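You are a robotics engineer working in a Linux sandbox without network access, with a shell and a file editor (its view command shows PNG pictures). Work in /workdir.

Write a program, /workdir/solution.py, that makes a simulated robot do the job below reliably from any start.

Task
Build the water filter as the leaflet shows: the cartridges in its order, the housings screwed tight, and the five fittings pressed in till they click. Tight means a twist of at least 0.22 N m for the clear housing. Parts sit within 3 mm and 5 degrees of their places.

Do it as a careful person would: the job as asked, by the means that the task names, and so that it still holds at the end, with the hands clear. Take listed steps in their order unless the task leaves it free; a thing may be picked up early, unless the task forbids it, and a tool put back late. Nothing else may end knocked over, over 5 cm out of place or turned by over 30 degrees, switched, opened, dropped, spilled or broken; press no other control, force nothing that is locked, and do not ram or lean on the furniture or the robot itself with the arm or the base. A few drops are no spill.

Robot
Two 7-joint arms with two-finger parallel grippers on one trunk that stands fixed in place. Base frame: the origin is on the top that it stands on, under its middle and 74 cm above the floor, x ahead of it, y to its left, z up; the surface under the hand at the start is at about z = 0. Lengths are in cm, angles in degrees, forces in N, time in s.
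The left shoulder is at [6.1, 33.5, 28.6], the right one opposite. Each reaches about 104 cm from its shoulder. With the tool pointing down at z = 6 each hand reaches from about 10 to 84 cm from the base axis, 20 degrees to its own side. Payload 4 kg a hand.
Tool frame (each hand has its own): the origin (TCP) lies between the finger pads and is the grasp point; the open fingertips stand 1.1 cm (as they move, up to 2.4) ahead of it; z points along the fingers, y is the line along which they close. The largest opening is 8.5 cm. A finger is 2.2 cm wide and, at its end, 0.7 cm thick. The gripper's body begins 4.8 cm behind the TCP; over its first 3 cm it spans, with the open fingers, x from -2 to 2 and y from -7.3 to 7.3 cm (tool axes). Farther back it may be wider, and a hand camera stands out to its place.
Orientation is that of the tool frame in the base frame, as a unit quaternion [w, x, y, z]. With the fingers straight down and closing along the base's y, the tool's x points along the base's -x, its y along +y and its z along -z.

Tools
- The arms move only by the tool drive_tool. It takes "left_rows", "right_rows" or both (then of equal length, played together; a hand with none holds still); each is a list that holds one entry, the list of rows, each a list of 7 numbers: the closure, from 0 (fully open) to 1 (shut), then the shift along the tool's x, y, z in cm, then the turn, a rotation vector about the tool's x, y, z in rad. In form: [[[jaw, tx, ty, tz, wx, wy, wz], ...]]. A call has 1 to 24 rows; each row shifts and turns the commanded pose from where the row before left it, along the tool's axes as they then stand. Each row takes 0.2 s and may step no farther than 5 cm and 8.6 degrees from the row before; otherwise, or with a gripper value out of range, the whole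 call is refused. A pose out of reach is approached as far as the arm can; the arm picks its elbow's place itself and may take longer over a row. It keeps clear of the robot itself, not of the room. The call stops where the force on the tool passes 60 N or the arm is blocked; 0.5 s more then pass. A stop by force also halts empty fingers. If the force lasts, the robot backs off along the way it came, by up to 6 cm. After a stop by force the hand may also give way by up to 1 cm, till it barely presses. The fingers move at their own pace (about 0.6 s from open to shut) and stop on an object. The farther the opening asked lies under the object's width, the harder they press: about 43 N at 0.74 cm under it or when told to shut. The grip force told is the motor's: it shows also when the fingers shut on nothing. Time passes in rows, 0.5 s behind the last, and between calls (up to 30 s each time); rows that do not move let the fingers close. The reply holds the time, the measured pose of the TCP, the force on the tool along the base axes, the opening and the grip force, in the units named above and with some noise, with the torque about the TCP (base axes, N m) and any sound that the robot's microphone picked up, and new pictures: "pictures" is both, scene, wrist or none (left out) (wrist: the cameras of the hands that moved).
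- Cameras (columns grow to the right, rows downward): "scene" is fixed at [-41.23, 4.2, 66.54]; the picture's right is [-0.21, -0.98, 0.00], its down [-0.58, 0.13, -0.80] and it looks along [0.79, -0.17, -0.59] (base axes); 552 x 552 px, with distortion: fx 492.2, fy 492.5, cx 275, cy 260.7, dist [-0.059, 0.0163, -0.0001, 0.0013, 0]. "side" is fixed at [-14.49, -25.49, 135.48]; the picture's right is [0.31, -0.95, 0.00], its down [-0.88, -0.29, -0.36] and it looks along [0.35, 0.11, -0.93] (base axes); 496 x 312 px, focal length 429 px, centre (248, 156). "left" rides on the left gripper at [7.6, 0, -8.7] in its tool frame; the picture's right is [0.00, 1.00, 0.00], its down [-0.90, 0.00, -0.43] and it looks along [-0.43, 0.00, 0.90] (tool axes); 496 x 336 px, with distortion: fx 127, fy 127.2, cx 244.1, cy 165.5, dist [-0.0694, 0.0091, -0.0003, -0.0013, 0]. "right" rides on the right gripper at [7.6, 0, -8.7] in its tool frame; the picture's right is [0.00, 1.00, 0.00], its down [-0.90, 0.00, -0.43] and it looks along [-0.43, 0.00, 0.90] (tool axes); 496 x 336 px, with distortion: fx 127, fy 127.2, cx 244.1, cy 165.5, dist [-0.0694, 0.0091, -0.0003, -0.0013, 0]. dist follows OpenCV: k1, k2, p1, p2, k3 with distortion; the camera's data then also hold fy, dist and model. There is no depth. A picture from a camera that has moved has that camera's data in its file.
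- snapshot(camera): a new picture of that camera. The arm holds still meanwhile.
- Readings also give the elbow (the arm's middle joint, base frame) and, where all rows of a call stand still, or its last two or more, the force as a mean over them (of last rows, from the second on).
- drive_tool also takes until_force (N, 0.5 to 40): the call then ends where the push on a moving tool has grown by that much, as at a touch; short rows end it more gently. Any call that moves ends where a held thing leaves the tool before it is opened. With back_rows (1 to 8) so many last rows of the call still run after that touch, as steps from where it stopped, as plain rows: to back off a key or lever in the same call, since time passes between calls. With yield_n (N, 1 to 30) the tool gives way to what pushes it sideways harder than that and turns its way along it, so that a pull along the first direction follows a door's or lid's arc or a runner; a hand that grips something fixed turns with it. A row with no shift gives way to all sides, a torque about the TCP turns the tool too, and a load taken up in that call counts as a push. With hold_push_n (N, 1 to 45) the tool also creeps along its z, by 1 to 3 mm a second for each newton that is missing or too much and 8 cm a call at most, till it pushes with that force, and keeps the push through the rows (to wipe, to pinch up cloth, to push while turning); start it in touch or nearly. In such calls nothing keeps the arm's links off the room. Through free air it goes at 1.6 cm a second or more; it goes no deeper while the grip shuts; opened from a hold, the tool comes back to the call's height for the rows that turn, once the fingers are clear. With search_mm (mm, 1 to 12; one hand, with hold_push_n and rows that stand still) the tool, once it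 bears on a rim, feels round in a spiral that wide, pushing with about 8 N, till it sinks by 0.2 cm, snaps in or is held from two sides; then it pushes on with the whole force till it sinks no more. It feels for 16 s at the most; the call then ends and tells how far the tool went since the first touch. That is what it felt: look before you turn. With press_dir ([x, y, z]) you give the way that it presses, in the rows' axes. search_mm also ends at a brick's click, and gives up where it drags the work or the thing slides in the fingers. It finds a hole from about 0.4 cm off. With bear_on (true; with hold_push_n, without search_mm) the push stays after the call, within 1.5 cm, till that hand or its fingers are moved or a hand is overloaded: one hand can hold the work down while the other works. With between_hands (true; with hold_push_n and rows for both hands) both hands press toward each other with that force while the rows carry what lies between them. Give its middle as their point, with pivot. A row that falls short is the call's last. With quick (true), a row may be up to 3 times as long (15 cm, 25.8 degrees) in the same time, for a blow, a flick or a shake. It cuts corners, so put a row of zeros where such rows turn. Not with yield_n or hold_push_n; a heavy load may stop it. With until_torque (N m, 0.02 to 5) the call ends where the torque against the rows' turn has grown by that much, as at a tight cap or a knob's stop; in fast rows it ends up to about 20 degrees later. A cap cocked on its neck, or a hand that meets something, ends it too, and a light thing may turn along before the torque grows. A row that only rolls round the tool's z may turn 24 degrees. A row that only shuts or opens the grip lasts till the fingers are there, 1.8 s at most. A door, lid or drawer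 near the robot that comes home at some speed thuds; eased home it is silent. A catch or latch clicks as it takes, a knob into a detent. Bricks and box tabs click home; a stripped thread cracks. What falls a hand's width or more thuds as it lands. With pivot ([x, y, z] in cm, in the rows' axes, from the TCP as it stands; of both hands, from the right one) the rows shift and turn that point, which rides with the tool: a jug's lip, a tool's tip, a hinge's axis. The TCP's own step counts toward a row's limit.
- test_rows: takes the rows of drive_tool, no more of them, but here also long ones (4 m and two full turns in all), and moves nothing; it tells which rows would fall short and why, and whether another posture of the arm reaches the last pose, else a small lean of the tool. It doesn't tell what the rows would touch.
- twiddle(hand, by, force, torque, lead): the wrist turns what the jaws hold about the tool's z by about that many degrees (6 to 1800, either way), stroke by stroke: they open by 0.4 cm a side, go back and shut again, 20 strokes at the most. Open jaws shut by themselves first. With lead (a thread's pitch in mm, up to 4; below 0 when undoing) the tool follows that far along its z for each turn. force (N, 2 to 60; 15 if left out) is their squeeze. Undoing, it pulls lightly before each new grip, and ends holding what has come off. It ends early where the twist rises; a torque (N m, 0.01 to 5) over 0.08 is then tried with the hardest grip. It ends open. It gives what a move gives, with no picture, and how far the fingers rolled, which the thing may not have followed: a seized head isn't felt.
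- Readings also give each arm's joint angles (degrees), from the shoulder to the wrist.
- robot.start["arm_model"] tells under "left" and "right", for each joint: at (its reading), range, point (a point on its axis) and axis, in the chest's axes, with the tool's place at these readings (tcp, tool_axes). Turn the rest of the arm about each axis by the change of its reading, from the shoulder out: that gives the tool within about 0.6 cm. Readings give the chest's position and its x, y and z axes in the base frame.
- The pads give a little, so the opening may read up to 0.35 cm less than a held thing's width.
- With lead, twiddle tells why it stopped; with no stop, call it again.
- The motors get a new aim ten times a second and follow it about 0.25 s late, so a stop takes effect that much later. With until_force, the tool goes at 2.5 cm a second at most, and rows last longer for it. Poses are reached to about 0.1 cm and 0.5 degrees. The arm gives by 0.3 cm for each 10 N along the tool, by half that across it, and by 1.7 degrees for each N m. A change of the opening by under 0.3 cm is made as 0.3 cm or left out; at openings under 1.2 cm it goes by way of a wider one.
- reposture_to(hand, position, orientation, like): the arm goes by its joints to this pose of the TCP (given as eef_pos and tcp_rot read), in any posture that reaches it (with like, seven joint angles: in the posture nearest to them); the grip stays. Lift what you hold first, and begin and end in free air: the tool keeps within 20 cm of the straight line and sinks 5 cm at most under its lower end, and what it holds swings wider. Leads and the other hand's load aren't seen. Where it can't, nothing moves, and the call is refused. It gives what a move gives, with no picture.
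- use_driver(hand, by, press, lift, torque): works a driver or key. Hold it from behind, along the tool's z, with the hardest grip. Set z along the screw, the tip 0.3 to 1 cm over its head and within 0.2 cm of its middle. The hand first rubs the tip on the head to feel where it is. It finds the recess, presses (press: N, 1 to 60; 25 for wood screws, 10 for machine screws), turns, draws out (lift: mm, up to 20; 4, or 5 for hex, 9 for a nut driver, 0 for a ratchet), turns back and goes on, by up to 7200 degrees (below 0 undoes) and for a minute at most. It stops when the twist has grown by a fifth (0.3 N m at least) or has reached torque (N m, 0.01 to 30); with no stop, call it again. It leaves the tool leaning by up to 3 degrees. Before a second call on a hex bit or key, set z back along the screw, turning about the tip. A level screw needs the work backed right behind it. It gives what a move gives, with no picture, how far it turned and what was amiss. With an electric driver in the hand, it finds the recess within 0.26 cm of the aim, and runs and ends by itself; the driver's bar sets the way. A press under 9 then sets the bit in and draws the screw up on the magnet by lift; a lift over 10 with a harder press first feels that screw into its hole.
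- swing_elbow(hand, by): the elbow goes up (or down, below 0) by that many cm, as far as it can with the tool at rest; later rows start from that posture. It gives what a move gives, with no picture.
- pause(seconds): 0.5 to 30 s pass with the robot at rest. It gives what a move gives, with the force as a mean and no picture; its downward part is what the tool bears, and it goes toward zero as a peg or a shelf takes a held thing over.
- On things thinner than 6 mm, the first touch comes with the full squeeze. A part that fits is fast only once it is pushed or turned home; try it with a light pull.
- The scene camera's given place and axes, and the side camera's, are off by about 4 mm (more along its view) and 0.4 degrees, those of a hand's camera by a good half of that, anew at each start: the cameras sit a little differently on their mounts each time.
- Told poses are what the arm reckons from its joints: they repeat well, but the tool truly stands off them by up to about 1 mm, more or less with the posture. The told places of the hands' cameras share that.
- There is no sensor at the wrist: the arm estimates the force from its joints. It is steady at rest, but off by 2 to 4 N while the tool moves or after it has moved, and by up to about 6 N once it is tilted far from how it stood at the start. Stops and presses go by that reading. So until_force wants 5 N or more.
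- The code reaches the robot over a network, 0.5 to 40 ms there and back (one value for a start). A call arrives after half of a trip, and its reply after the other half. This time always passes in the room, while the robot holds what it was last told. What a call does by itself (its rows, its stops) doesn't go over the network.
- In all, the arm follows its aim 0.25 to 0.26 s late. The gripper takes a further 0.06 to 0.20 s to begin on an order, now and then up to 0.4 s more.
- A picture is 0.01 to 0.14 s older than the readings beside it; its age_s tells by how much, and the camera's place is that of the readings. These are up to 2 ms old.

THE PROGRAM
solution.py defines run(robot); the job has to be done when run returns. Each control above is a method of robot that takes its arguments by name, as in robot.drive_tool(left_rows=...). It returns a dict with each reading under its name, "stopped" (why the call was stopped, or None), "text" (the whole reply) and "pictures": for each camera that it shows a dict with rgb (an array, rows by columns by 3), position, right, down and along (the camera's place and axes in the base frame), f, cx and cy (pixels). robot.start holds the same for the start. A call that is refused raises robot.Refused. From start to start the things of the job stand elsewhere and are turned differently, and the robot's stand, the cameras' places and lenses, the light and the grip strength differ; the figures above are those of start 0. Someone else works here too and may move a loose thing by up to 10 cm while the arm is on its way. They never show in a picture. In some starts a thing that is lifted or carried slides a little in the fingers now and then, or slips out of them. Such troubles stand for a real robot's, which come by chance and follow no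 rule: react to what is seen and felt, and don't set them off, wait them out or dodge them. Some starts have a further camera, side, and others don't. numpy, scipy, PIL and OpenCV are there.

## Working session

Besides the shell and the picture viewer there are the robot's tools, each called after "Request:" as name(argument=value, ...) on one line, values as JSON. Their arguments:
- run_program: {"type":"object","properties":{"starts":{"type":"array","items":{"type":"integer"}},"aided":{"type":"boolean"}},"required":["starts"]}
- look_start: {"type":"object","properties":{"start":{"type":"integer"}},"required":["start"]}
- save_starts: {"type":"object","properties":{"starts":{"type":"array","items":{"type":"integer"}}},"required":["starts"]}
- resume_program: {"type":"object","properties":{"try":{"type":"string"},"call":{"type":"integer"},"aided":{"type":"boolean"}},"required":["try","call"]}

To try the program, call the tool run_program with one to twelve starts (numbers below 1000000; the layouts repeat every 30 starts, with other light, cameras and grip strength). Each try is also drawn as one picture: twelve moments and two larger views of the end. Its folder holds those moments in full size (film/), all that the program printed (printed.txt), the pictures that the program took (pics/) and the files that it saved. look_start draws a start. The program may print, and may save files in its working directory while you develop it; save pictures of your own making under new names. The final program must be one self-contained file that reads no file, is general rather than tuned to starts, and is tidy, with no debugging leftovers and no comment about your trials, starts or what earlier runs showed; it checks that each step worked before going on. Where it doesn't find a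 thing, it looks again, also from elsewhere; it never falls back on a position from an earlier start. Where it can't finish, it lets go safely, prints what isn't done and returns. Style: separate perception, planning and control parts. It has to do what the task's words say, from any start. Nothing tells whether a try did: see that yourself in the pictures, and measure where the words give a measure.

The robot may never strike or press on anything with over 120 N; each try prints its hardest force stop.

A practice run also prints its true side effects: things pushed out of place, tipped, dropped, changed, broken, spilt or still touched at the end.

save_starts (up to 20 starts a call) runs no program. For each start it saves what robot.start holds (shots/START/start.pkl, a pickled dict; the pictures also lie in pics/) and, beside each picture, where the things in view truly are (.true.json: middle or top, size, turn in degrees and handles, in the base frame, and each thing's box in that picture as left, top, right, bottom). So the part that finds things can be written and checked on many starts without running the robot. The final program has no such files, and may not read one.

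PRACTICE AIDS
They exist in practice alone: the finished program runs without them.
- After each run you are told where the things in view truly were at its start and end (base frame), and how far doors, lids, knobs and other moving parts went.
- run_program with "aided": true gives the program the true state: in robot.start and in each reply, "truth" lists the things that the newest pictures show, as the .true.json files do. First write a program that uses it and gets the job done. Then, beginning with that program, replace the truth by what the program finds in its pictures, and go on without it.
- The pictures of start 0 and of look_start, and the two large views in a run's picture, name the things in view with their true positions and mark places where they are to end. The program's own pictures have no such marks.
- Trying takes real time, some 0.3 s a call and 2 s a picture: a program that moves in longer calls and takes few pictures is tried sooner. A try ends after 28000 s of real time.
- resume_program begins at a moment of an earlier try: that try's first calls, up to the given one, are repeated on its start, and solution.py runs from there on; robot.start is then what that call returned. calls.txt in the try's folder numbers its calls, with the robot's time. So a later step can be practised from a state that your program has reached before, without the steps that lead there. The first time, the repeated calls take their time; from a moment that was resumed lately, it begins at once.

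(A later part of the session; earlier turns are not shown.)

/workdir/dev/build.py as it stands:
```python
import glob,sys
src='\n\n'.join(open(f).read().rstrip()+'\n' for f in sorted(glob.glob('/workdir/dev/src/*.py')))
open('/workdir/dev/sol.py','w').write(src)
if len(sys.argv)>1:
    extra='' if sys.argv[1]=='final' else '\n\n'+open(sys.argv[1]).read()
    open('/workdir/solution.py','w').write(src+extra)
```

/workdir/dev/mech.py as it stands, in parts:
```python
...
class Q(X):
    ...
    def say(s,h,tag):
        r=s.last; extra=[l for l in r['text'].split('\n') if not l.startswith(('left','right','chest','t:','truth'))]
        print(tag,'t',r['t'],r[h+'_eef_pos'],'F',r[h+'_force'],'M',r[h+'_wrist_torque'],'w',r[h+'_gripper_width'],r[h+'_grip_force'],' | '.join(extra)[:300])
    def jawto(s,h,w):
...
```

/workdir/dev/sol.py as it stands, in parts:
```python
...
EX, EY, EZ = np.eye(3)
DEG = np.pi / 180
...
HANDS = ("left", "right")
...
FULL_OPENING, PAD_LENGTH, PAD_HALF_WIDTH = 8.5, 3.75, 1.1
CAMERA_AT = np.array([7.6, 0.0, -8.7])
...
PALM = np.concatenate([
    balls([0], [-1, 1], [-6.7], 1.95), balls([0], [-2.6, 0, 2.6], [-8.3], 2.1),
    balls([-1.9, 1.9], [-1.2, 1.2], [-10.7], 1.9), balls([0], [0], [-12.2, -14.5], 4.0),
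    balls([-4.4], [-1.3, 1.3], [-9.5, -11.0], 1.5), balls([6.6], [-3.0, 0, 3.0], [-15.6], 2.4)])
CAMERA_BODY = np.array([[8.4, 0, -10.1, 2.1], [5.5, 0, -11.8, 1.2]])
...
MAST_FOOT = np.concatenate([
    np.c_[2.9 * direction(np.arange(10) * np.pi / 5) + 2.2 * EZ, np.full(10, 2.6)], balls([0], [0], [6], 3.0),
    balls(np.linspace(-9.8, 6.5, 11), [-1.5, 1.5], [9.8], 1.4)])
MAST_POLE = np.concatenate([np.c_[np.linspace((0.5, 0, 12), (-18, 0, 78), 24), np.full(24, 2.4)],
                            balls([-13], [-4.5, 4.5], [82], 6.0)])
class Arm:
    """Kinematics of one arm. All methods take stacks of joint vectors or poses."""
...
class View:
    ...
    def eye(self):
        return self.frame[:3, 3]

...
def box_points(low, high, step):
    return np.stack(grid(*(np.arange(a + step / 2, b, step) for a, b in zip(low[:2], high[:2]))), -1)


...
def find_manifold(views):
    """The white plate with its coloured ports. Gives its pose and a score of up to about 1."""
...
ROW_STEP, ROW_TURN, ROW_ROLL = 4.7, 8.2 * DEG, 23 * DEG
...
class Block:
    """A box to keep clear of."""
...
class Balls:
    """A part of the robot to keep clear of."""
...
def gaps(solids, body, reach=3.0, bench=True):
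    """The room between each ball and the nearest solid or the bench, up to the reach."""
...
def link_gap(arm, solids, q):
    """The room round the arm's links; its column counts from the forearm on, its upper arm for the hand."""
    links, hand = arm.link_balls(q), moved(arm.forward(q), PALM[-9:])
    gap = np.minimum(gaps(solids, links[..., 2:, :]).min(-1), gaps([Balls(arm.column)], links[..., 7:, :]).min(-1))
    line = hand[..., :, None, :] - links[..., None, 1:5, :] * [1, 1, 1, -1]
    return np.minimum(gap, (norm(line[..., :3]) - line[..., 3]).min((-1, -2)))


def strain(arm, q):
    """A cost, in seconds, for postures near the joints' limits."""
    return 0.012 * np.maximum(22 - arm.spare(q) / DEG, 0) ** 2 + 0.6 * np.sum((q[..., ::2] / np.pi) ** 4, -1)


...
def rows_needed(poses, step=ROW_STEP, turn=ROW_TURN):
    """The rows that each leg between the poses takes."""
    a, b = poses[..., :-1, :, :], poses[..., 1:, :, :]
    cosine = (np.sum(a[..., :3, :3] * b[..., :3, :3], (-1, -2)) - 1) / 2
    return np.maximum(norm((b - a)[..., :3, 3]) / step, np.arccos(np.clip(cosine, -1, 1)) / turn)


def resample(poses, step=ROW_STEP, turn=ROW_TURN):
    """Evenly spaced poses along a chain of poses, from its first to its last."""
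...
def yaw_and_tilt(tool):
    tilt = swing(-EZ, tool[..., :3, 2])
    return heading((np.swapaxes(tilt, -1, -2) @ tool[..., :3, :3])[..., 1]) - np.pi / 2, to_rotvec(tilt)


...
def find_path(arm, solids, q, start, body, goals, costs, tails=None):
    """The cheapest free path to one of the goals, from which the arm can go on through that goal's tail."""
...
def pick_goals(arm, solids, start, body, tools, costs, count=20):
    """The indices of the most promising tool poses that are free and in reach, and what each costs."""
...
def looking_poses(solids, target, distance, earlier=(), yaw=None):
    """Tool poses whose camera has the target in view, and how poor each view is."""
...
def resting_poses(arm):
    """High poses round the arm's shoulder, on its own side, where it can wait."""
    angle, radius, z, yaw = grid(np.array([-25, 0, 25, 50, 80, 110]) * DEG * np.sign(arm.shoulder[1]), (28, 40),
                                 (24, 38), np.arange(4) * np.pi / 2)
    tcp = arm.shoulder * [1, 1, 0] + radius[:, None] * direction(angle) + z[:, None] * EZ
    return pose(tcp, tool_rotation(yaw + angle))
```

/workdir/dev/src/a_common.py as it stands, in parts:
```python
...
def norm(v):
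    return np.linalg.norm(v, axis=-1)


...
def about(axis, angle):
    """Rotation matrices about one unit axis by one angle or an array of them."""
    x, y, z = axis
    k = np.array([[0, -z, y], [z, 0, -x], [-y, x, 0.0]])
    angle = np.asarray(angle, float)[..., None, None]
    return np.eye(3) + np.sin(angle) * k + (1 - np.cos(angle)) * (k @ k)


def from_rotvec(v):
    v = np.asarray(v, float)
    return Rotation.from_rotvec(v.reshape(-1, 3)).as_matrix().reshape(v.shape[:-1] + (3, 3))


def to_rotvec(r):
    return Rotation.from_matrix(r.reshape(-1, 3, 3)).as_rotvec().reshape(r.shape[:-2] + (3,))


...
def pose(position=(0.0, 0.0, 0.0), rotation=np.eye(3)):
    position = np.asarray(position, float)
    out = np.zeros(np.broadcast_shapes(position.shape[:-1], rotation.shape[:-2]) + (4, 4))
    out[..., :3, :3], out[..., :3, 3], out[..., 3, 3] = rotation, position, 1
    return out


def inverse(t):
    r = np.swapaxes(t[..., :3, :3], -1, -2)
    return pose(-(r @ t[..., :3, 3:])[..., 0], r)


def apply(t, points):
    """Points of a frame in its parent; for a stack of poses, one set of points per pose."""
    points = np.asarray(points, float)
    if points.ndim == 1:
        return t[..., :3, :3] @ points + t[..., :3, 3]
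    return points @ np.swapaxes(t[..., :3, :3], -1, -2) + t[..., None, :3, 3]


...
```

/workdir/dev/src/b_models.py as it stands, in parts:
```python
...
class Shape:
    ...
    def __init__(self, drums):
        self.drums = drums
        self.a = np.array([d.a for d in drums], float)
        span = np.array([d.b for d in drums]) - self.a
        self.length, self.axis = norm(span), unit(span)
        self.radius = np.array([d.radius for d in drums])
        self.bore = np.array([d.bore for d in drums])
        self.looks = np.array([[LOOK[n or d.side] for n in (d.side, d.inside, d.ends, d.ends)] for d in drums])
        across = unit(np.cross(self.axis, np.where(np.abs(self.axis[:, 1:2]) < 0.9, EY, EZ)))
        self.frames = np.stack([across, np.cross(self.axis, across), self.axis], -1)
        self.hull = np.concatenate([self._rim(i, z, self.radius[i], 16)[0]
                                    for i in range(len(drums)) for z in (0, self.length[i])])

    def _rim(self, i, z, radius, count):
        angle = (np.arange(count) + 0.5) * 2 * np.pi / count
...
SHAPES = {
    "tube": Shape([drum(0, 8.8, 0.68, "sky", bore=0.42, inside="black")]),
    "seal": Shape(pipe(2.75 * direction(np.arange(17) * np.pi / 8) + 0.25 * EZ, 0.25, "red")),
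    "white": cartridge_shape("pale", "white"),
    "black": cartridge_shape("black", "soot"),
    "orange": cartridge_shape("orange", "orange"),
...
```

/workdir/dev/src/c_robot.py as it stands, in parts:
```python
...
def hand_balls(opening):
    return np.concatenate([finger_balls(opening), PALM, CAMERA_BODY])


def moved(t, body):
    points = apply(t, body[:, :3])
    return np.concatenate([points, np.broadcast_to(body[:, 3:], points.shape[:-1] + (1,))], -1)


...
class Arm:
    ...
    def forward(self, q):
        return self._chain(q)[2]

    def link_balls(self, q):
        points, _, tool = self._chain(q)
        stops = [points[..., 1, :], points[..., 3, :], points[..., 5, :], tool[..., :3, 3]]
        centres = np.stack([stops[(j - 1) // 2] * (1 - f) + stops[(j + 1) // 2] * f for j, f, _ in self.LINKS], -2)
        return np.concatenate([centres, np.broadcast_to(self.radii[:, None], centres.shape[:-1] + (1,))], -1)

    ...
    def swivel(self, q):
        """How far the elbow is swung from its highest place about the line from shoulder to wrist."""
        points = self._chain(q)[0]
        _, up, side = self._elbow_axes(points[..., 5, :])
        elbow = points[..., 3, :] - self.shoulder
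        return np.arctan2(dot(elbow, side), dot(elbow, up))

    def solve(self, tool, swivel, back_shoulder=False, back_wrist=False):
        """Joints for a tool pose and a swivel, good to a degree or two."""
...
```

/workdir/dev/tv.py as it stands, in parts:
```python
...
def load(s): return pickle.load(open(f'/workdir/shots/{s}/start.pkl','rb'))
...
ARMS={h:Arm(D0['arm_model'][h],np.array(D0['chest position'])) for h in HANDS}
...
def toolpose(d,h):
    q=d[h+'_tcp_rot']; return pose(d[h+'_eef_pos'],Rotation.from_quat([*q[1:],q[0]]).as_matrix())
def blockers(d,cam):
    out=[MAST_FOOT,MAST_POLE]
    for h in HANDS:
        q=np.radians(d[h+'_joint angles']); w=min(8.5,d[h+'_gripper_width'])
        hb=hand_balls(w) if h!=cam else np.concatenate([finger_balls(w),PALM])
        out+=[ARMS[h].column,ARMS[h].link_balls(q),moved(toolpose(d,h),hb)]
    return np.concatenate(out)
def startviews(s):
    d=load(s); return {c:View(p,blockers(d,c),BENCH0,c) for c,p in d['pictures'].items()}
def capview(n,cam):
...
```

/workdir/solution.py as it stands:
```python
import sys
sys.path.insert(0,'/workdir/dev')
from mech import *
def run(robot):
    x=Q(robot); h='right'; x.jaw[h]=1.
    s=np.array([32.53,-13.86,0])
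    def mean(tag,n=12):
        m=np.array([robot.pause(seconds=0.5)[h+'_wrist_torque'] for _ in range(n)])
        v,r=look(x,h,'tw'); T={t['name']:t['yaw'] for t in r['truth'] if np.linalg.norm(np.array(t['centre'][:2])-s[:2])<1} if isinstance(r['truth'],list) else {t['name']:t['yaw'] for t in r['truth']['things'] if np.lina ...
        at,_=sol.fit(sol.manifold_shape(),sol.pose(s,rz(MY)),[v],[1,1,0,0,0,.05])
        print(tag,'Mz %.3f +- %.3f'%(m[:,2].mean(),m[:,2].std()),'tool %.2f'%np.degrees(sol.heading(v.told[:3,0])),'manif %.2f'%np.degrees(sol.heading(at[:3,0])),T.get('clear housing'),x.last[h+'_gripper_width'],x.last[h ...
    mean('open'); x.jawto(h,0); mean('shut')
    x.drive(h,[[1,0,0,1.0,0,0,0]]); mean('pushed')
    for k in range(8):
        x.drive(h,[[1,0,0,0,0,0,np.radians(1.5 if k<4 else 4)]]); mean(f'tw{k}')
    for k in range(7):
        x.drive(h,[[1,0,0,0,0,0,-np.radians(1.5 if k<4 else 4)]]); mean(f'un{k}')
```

View /workdir/v/m0.png

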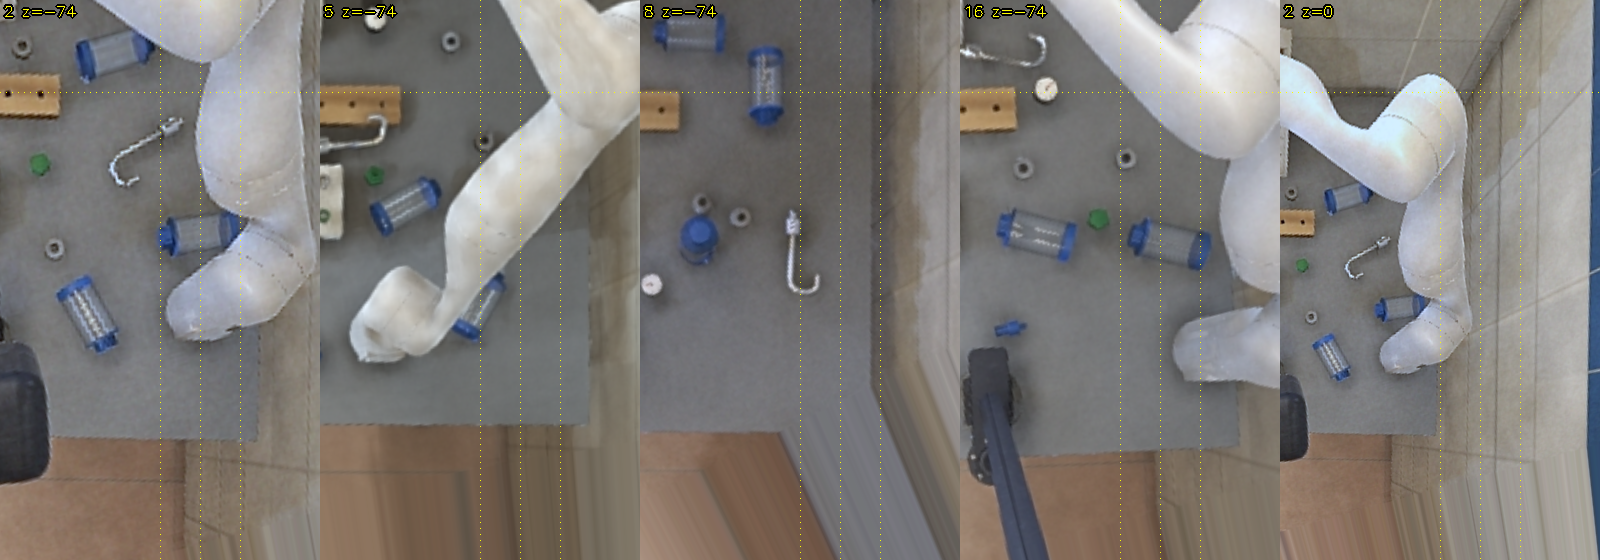

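```bash
cd /workdir/dev
cat > src/g_rig.py <<'E'
# ======================================================================================
# Control: the robot
# ======================================================================================

class Trouble(Exception):
    """A step that didn't go as planned."""


class Rig:
    """The robot's controls, in terms of poses, and its newest readings."""

    def __init__(self, robot):
        self.robot, self.state = robot, dict(robot.start)
        self.arms = {h: Arm(robot.start["arm_model"][h], np.array(robot.start["chest position"])) for h in HANDS}
        self.asked = {h: FULL_OPENING for h in HANDS}
        self.mounts = {h: np.eye(4) for h in HANDS}
        self.bench = np.c_[box_points((0, -50), (56, 50), 2.0), np.zeros(28 * 50)]

    def call(self, control, **arguments):
        try:
            reply = getattr(self.robot, control)(**arguments)
        except self.robot.Refused as refusal:
            raise Trouble(f"{control} was refused: {refusal}")
        self.state.update(reply)
        return reply

    def tool(self, hand):
        w, *xyz = self.state[f"{hand}_tcp_rot"]
        return pose(self.state[f"{hand}_eef_pos"], Rotation.from_quat([*xyz, w]).as_matrix())

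    def joints(self, hand):
        return np.radians(self.state[f"{hand}_joint angles"])

    def opening(self, hand):
        return min(self.state[f"{hand}_gripper_width"], FULL_OPENING)

    def force(self, hand):
        return np.array(self.state[f"{hand}_force"])

    def twist(self, hand):
        return self.state[f"{hand}_wrist_torque"][2]

    def body(self, hand):
        return np.concatenate([self.arms[hand].link_balls(self.joints(hand)),
                               moved(self.tool(hand), hand_balls(self.opening(hand)))])

    def view(self, camera, picture=None):
        picture = picture or self.call("snapshot", camera=camera)["pictures"][camera]
        blockers = [MAST_FOOT, MAST_POLE]
        for hand in HANDS:
            body = self.body(hand)
            blockers += [self.arms[hand].column, body[:-len(CAMERA_BODY)] if hand == camera else body]
        view = View(picture, np.concatenate(blockers), self.bench, camera)
        view.frame = view.told @ self.mounts.get(camera, np.eye(4))
        return view

    def drive(self, hand, poses, opening=None, **options):
        """Plays a chain of poses that begins at the tool's, one row for each step. Gives the last reply."""
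        if opening is not None:
            self.asked[hand] = float(np.clip(opening, 0, FULL_OPENING))
        steps = inverse(poses[:-1]) @ poses[1:]
        rows = np.c_[np.full(len(steps), 1 - self.asked[hand] / FULL_OPENING), steps[:, :3, 3],
                     to_rotvec(steps[:, :3, :3])]
        for part in np.array_split(rows, -(-len(rows) // 24)):
            reply = self.call("drive_tool", **{f"{hand}_rows": [part.tolist()]}, **options)
            if reply["stopped"]:
                break
        return reply

    def line(self, hand, goal, opening=None, step=ROW_STEP, **options):
        return self.drive(hand, resample([self.tool(hand), goal], step), opening, **options)

    def stand(self, hand, rows=1, opening=None, **options):
        return self.drive(hand, np.tile(np.eye(4), (rows + 1, 1, 1)), opening, **options)

    def grip(self, hand, opening):
        self.stand(hand, opening=opening)
        return self.opening(hand)

    def miss(self, hand, goal):
        """How far the tool stands from a pose; a degree counts as a fifth of a cm."""
        return rows_needed(np.array([self.tool(hand), goal]), 1.0, 5 * DEG)[0]
E
cat > src/f_world.py <<'E'
# ======================================================================================
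# Planning: the things on the bench
# ======================================================================================

@dataclass(eq=False)
class Thing:
    kind: str
    at: np.ndarray
    built: bool = False

    @property
    def shape(self):
        return SHAPES[self.kind]

    @property
    def centre(self):
        return apply(self.at, self.shape.middle)


class World:
    """Where everything is, as far as the pictures have shown."""

    def __init__(self, manifold):
        self.manifold = self.room = manifold
        self.leaflet, self.racks, self.things, self.surveyed = None, [], [], False

    def solids(self, without=()):
        solids = [Block(self.room, (-200, WALL_BACK, -1), (200, 200, 200)),
                  Block(self.room, (WALL_RIGHT, -200, -1), (200, 200, 200)),
                  Balls(MAST_FOOT, 0.3), Balls(MAST_POLE, 1.0)]
        if not self.surveyed:
            sheet = self.room @ LEAFLET_USUAL @ LEAFLET_LEAN
            return solids + [Block(self.room, (-200, -200, 0), (200, 200, 11.5)),
                             Block(sheet, (-LEAFLET_WIDTH / 2, 0, 0), (LEAFLET_WIDTH / 2, 25, LEAFLET_HEIGHT), 4.0)]
        return solids
E
python3 - <<'E'
s=open('src/b_models.py').read()
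s+='''

# The bench in the manifold's frame. The leaflet's frame lies at the middle of its lower edge.
BENCH_LOW, BENCH_HIGH = np.array([-59.0, -36.0]), np.array([59.0, 45.0])
WALL_BACK, WALL_RIGHT = 45.0, 63.5
LEAFLET_WIDTH, LEAFLET_HEIGHT = 43.0, 30.5
LEAFLET_USUAL, LEAFLET_LEAN = pose((-2.5, 25.5, 0)), pose(rotation=about(EX, -30 * DEG))
'''
s=s.replace("""                                    for i in range(len(drums)) for z in (0, self.length[i])])
""","""                                    for i in range(len(drums)) for z in (0, self.length[i])])
        self.middle = (self.hull.min(0) + self.hull.max(0)) / 2
""")
open('src/b_models.py','w').write(s)
E
cat > src/h_pilot.py <<'E'
def other(hand):
    return HANDS[1 - HANDS.index(hand)]


class Pilot:
    """Moves the hands through free room and takes pictures."""

    def __init__(self, rig, world):
        self.rig, self.world = rig, world
        self.held = {hand: None for hand in HANDS}
        self.in_hand = {hand: np.eye(4) for hand in HANDS}

    def solids(self, hand=None):
        """What a hand has to keep clear of, the other arm's column included but not its links."""
        columns = [Balls(self.rig.arms[h].column, 0.5) for h in HANDS if h != hand]
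        return self.world.solids(without=self.held.values()) + columns

    def surroundings(self, hand):
        body = self.rig.body(other(hand))
        links = len(Arm.LINKS)
        return self.solids(hand) + [Balls(body[1:links], 1.5), Balls(body[links:], 1.5)]

    def moving_body(self, hand, opening=None):
        """The hand and its load, in the tool's frame."""
        body = hand_balls(max(self.rig.opening(hand), opening or 0))
        if self.held[hand] is None:
            return body
        skin = apply(self.in_hand[hand], self.held[hand].shape.hull[::2])
        return np.concatenate([body, np.c_[skin, np.zeros(len(skin))]])

    def plan(self, hand, goals, costs, tails=None, opening=None):
        rig = self.rig
        return find_path(rig.arms[hand], self.surroundings(hand), rig.joints(hand), rig.tool(hand),
                         self.moving_body(hand, opening), goals, costs, tails)

    def follow(self, hand, path, opening=None):
        reply = self.rig.drive(hand, path.poses, opening)
        if reply["stopped"]:
            raise Trouble(f"the {hand} arm was stopped on its way: {reply['stopped']}")

    def go(self, hand, goals, costs, tails=None, opening=None):
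        """Takes the hand to the best of the goals and tells which that is."""
        arm = self.rig.arms[hand]
        wanted = arm.link_balls(arm.solve(goals[:3], np.zeros(len(goals[:3]))))[:, 2:]
        self.make_room(other(hand), np.concatenate([*wanted, *moved(goals[:3], PALM)]), 5.0)
        remedies = [self.raise_elbow, self.clear_other, self.go_aside, self.reposture, self.go_aside]
        for _ in range(len(remedies) + 2):
            path = self.plan(hand, goals, costs, tails, opening)
            if path is not None:
                self.follow(hand, path, opening)
                if self.rig.miss(hand, goals[path.goal]) < 0.8:
                    return path.goal
            elif remedies:
                remedies.pop(0)(hand, goals[0])
        raise Trouble(f"the {hand} hand finds no way")

    def make_room(self, hand, wanted, enough):
        """Moves an idle arm away from the balls that the other one is going to fill."""
        arm, reach = self.rig.arms[hand], 22.0
        claim = [Balls(wanted)]
        now = gaps(claim, self.rig.body(hand)[2:], reach, bench=False).min()
        if now < enough:
            tools = resting_poses(arm)
            bodies = arm.body(arm.solve(tools, np.zeros(len(tools))), FULL_OPENING)[:, 2:]
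            room = gaps(claim, bodies, reach, bench=False).min(1)
            self.go_best(hand, tools, np.where(room > now + 1, 0.8 * (reach - room), np.inf))

    def go_best(self, hand, tools, costs):
        order, costs = pick_goals(self.rig.arms[hand], self.surroundings(hand), self.rig.tool(hand),
                                  self.moving_body(hand), tools, costs)
        path = self.plan(hand, tools[order], costs) if len(order) else None
        if path is not None:
            self.follow(hand, path)

    def clear_other(self, hand, goal):
        arm = self.rig.arms[hand]
        way = np.linspace(self.rig.body(hand), arm.body(arm.solve(goal, np.zeros(())), FULL_OPENING), 4)
        self.make_room(other(hand), np.concatenate(way[:, 2:]), 20.0)

    def go_aside(self, hand, goal):
        tools = resting_poses(self.rig.arms[hand])
        away = norm(tools[:, :3, 3] - self.rig.tool(hand)[:3, 3]) > 10
        self.go_best(hand, tools, np.where(away, 0.1 * norm(tools[:, :3, 3] - goal[:3, 3]), np.inf))

    def raise_elbow(self, hand, goal=None):
        arm, q = self.rig.arms[hand], self.rig.joints(hand)
        swept = arm.solve(np.tile(self.rig.tool(hand), (8, 1, 1)), np.linspace(arm.swivel(q), 0, 8))
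        room = link_gap(arm, self.surroundings(hand), swept)
        rise = np.diff(arm.link_balls(swept[[0, -1]])[:, 5, 2])[0]
        if rise > 0.5 and room.min() > min(1.0, room[0] - 0.1):
            self.rig.call("swing_elbow", hand=hand, by=float(rise))

    def reposture(self, hand, goal):
        """Unwinds the arm's joints in free air, at a high pose."""
        rig, arm = self.rig, self.rig.arms[hand]
        tools = resting_poses(arm)
        fresh = arm.solve(tools, np.zeros(len(tools)))
        costs = np.abs(fresh - rig.joints(hand)).max(1) + strain(arm, fresh) + 2 * np.abs(fresh[:, 6] - arm.solve(goal, np.zeros(()))[6])
        solids, body = self.surroundings(hand), self.moving_body(hand)
        for i in np.argsort(costs)[:30]:
            swept = np.linspace(rig.joints(hand), fresh[i], 30)
            room = np.minimum(link_gap(arm, solids, swept), gaps(solids, moved(arm.forward(swept), body)).min(1))
            if room.min() > 2:
                x, y, z, w = Rotation.from_matrix(tools[i, :3, :3]).as_quat()
                rig.call("reposture_to", hand=hand, position=tools[i, :3, 3].tolist(), orientation=[w, x, y, z],
                         like=np.degrees(fresh[i]).tolist())
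                return

    def look(self, target, distance, hands=HANDS, earlier=(), yaw=None, opening=None):
        """Brings a hand's camera to a point and takes a picture."""
        tools, costs = looking_poses(self.solids(), target, distance, earlier, yaw)
        offers = []
        for hand in hands:
            order, each = pick_goals(self.rig.arms[hand], self.solids(hand), self.rig.tool(hand),
                                     self.moving_body(hand, opening), tools, costs)
            if len(order):
                trip = 0.03 * norm(self.rig.tool(hand)[:3, 3] - target)
                offers.append((each.min() + trip, hand, tools[order], each))
        if not offers:
            raise Trouble("no camera can be brought there")
        _, hand, goals, each = min(offers, key=lambda offer: offer[0])
        self.go(hand, goals, each, opening=opening)
        return self.rig.view(hand)
E
cat > devlog.py <<'E'
"""development wrapper: logs calls, stores raw views"""
import pickle,time,os,numpy as np
np.set_printoptions(precision=2,suppress=True,linewidth=200)
def install(G,tag=''):
    Rig,Pilot,View=G['Rig'],G['Pilot'],G['View']
    log=open('log.txt','w')
    def L(*a): print(*a,file=log,flush=True)
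    G['LOG']=L
    S={'n':0,'pic':0}
    call=Rig.call
    def c(self,control,**k):
        r=call(self,control,**k); S['n']+=1
        if control!='snapshot':
            h=k.get('hand') or ('left' if 'left_rows' in k else 'right')
            extra=[l for l in r['text'].split('\n') if not l.startswith(('left','right','chest','t:','truth'))]
            opt={a:b for a,b in k.items() if not a.endswith('rows') and a not in('hand',)}
            L(f"  #{S['n']} {control[:5]} {h[0]} n{len(k.get(h+'_rows',[[]])[0])} {opt or ''} t{r['t']:.0f} p{r[h+'_eef_pos']} F{r[h+'_force']} M{r[h+'_wrist_torque'][2]} w{r[h+'_gripper_width']} q{np.round(r[h+'_joint angles']).astype(int).tolist()}",' | '.join(extra)[:200], 'STOP '+r['stopped'][:90] if r['stopped'] else '')
        return r
    Rig.call=c
    view=Rig.view
    os.makedirs('views',exist_ok=True)
    def v(self,camera,picture=None):
        picture=picture or self.call('snapshot',camera=camera)['pictures'][camera]
        out=view(self,camera,picture); out.n=S['pic']
        pickle.dump(dict(picture={k:x for k,x in picture.items()},state={k:x for k,x in self.state.items() if k.startswith(('left','right'))},camera=camera,mount=self.mounts.get(camera,np.eye(4)),bench=self.bench.astype(np.float32),call=S['n']),open(f"views/{S['pic']:03d}.pkl",'wb'))
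        L(f"  #{S['n']} view {S['pic']} {camera} eye {out.eye}"); S['pic']+=1
        return out
    Rig.view=v
    fol=Pilot.follow
    def f(self,hand,path,opening=None):
        fol(self,hand,path,opening)
        L(f"     path cost {path.cost:.1f} rows {len(path.poses)-1} miss {self.rig.miss(hand,path.poses[-1]):.2f} qerr {np.degrees(np.abs(self.rig.joints(hand)-path.joints).max()):.1f} swivel {np.degrees(self.rig.arms[hand].swivel(self.rig.joints(hand))):.0f} cpu {time.process_time():.0f}")
    Pilot.follow=f
    for name in ('raise_elbow','clear_other','go_aside','reposture'):
        def w(self,*a,_f=getattr(Pilot,name),_n=name):
            L('   remedy',_n,a[0]); return _f(self,*a)
        setattr(Pilot,name,w)
    return S
E
cat > x_survey.py <<'E'
import sys; sys.path.insert(0,'/workdir/dev')
import devlog
def run(robot):
    S=devlog.install(globals())
    rig=Rig(robot)
    views=[rig.view(c,p) for c,p in robot.start['pictures'].items()]
    at,score=find_manifold(views)
    world=World(at); pilot=Pilot(rig,world)
    spots=box_points(BENCH_LOW,BENCH_HIGH-[0,20],2.5); rig.bench=apply(at,np.c_[spots,np.zeros(len(spots))])
    for hand in HANDS:
        arm=rig.arms[hand]
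        line=apply(at,np.array([[x,-1,3.5] for x in np.arange(-13,14,2.)]))
        near=line[np.argmin(np.abs(norm(line[:,:2]-arm.shoulder[:2])-44))]
        yaw0=yaw_and_tilt(rig.tool(hand))[0]
        side=np.sign(arm.shoulder[1])
        for k in range(4):
            sgn=np.sign(rig.joints(hand)[6]) if k==0 else sgn
            try: views.append(pilot.look(near,22,(hand,),yaw=yaw0+sgn*k*np.pi/2))
            except Trouble as e: print('T',e)
    for x,y in [(44,20),(44,-15),(15,-20),(12,20),(-14,-20),(-16,20),(-43,-15),(-43,20)]:
        try: views.append(pilot.look(apply(at,np.array([x,y,0.])),28))
        except Trouble as e: print('T',e)
    sheet=at@LEAFLET_USUAL@LEAFLET_LEAN
    try: views.append(pilot.look(apply(sheet,np.array([13,0,21.])),18))
    except Trouble as e: print('T',e)
    import time
    print('t',rig.state['t'],'cpu',time.process_time())
E
python3 build.py x_survey.py; cat > fake.py <<'E'
"""kinematic stand-in for the robot, to test planning offline"""
from tv import *
class Fake:
    class Refused(Exception): pass
    def __init__(s,start):
        s.start=load(start); s.q={h:np.radians(s.start[h+'_joint angles']) for h in HANDS}; s.w={h:8.5 for h in HANDS}; s.t=0; s.hold={h:0 for h in HANDS}
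    def reply(s):
        r={'t':s.t,'stopped':None,'text':''}
        for h in HANDS:
            T=ARMS[h].forward(s.q[h]); x,y,z,w=Rotation.from_matrix(T[:3,:3]).as_quat()
            r.update({h+'_eef_pos':T[:3,3].round(2).tolist(),h+'_tcp_rot':[w,x,y,z],h+'_joint angles':np.degrees(s.q[h]).tolist(),h+'_gripper_width':max(s.w[h],s.hold[h]),h+'_force':[0,0,0],h+'_wrist_torque':[0,0,0]})
        return r
    def drive_tool(s,**k):
        for h in HANDS:
            if h+'_rows' in k:
                T=ARMS[h].forward(s.q[h])
                for row in k[h+'_rows'][0]:
                    assert norm(np.array(row[1:4]))<5 and (norm(np.array(row[4:]))<8.6*DEG or norm(np.array(row[1:6]))<1e-6)
                    for _ in range(2):
                        T=T@pose(np.array(row[1:4])/2,from_rotvec(np.array(row[4:])/2)); s.q[h]=np.clip(ARMS[h].follow(s.q[h],T,3)[0],*ARMS[h].limits.T)
                    s.w[h]=8.5*(1-row[0]); s.t+=.2
        s.t+=.5; return s.reply()
    def swing_elbow(s,hand,by):
        a=ARMS[hand]; q=s.q[hand]; s.q[hand]=a.solve(a.forward(q),np.zeros(()),q[1]<0,q[5]<0); s.t+=3; return s.reply()
    def reposture_to(s,hand,position,orientation,like): s.q[hand]=np.radians(like); s.t+=8; return s.reply()
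    def snapshot(s,camera):
        p=dict(s.start['pictures'][camera])
        if camera in HANDS:
            T=ARMS[camera].forward(s.q[camera]); p.update(position=apply(T,CAMERA_AT),right=T[:3,1],down=T[:3,:3]@[-.903,0,-.43],along=T[:3,:3]@[-.43,0,.903])
        return {'pictures':{camera:p}}
E
mkdir -p /tmp/f; cd /tmp/f; cat > /workdir/dev/t5.py <<'E'
import sys; sys.path[:0]=['/workdir/dev','/workdir']
import fake,solution
solution.run(fake.Fake(int(sys.argv[1])))
E
for s in 0 7; do python3 /workdir/dev/t5.py $s; grep -v '^  #' log.txt | cut -c1-100; done
```

```text
t 48.3000000000001 cpu 3.971048035
     path cost 30.9 rows 6 miss 0.07 qerr 0.1 swivel 15 cpu 2
     path cost 31.7 rows 11 miss 0.06 qerr 0.1 swivel 3 cpu 2
     path cost 31.7 rows 11 miss 0.06 qerr 0.1 swivel -8 cpu 2
     path cost 32.1 rows 11 miss 0.05 qerr 0.1 swivel -22 cpu 2
     path cost 31.2 rows 4 miss 0.01 qerr 0.1 swivel -43 cpu 2
     path cost 36.5 rows 33 miss 0.07 qerr 0.3 swivel -2 cpu 2
     path cost 1.7 rows 7 miss 0.47 qerr 1.3 swivel -1 cpu 2
     path cost 31.7 rows 11 miss 0.07 qerr 0.1 swivel -9 cpu 2
     path cost 31.9 rows 11 miss 0.07 qerr 0.1 swivel -21 cpu 3
     path cost 29.0 rows 7 miss 0.65 qerr 0.7 swivel -30 cpu 3
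     path cost 28.6 rows 7 miss 0.60 qerr 0.8 swivel -19 cpu 3
     path cost 28.1 rows 4 miss 0.58 qerr 0.9 swivel -11 cpu 3
     path cost 29.0 rows 8 miss 1.13 qerr 1.4 swivel -27 cpu 3
     path cost 27.3 rows 1 miss 0.01 qerr 0.0 swivel -27 cpu 3
     path cost 28.9 rows 8 miss 1.11 qerr 1.9 swivel -15 cpu 3
     path cost 27.3 rows 1 miss 0.00 qerr 0.0 swivel -14 cpu 3
     path cost 29.0 rows 4 miss 0.33 qerr 0.5 swivel -9 cpu 3
     path cost 33.3 rows 17 miss 0.93 qerr 2.7 swivel -3 cpu 4
     path cost 29.4 rows 1 miss 0.00 qerr 0.0 swivel -4 cpu 4
     path cost 30.8 rows 10 miss 0.01 qerr 0.4 swivel -17 cpu 4
     path cost 23.2 rows 10 miss 1.28 qerr 2.0 swivel -16 cpu 4
     path cost 21.2 rows 1 miss 0.01 qerr 0.0 swivel -16 cpu 4
t 53.400000000000134 cpu 3.385904137
     path cost 4.2 rows 11 miss 1.40 qerr 2.4 swivel 8 cpu 2
     path cost 35.8 rows 7 miss 0.31 qerr 0.5 swivel -13 cpu 2
     path cost 32.0 rows 12 miss 0.51 qerr 0.8 swivel -4 cpu 2
     path cost 31.6 rows 11 miss 0.05 qerr 0.1 swivel 1 cpu 2
     path cost 31.7 rows 11 miss 0.06 qerr 0.1 swivel 6 cpu 2
     path cost 10.3 rows 22 miss 1.53 qerr 2.6 swivel -13 cpu 2
     path cost 32.7 rows 12 miss 0.01 qerr 0.1 swivel 7 cpu 2
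     path cost 31.8 rows 11 miss 0.07 qerr 0.1 swivel -5 cpu 2
     path cost 34.9 rows 12 miss 0.60 qerr 1.3 swivel -16 cpu 2
     path cost 36.6 rows 34 miss 0.54 qerr 1.0 swivel 20 cpu 2
     path cost 29.0 rows 8 miss 1.05 qerr 2.4 swivel 18 cpu 2
     path cost 27.1 rows 1 miss 0.01 qerr 0.0 swivel 18 cpu 2
     path cost 28.6 rows 7 miss 0.32 qerr 0.6 swivel 6 cpu 3
     path cost 28.5 rows 7 miss 0.01 qerr 0.0 swivel 8 cpu 3
     path cost 28.8 rows 6 miss 0.58 qerr 1.2 swivel 8 cpu 3
     path cost 30.5 rows 6 miss 0.85 qerr 1.2 swivel -2 cpu 3
     path cost 29.1 rows 1 miss 0.00 qerr 0.1 swivel -1 cpu 3
     path cost 28.9 rows 8 miss 0.97 qerr 1.6 swivel -10 cpu 3
     path cost 27.1 rows 1 miss 0.01 qerr 0.0 swivel -10 cpu 3
     path cost 28.8 rows 8 miss 1.17 qerr 2.2 swivel -13 cpu 3
     path cost 27.0 rows 1 miss 0.01 qerr 0.0 swivel -13 cpu 3
     path cost 28.7 rows 5 miss 0.35 qerr 0.5 swivel -10 cpu 3
     path cost 20.3 rows 5 miss 0.29 qerr 0.3 swivel 9 cpu 3
```

```bash
cd /workdir/dev; python3 - <<'E'
s=open('fake.py').read()
s=s.replace("""                    for _ in range(2):
                        T=T@pose(np.array(row[1:4])/2,from_rotvec(np.array(row[4:])/2)); s.q[h]=np.clip(ARMS[h].follow(s.q[h],T,3)[0],*ARMS[h].limits.T)
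""","""                    T0=T
                    for f in (.5,1):
                        T=T0@pose(np.array(row[1:4])*f,from_rotvec(np.array(row[4:])*f)); s.q[h]=np.clip(ARMS[h].follow(s.q[h],T,3)[0],*ARMS[h].limits.T)
""")
open('fake.py','w').write(s)
s=open('src/f_world.py').read()
s=s.replace("""            return solids + [Block(self.room, (-200, -200, 0), (200, 200, 11.5)),
                             Block(sheet,""","""            return solids + [Block(sheet,""")
open('src/f_world.py','w').write(s)
s=open('src/h_pilot.py').read()
s=s.replace("""        return self.world.solids(without=self.held.values()) + columns
""","""        unknown = [] if self.world.surveyed or hand is None else [Block(np.eye(4), (-200, -200, 0), (200, 200, 11.5))]
        return self.world.solids(without=self.held.values()) + columns + unknown
""")
open('src/h_pilot.py','w').write(s)
E
python3 build.py x_survey.py; cd /tmp/f; for s in 9 2 27; do python3 /workdir/dev/t5.py $s; grep -c remedy log.txt; done; nproc; free -m
```

```text
t 65.40000000000029 cpu 3.501457507
3
t 67.80000000000032 cpu 3.493776984
3
T the left hand finds no way
t 63.700000000000216 cpu 6.982184897
8
2
               total        used        free      shared  buff/cache   available
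Mem:            3984         294        3621          13         287        3690
Swap:              0           0           0
```

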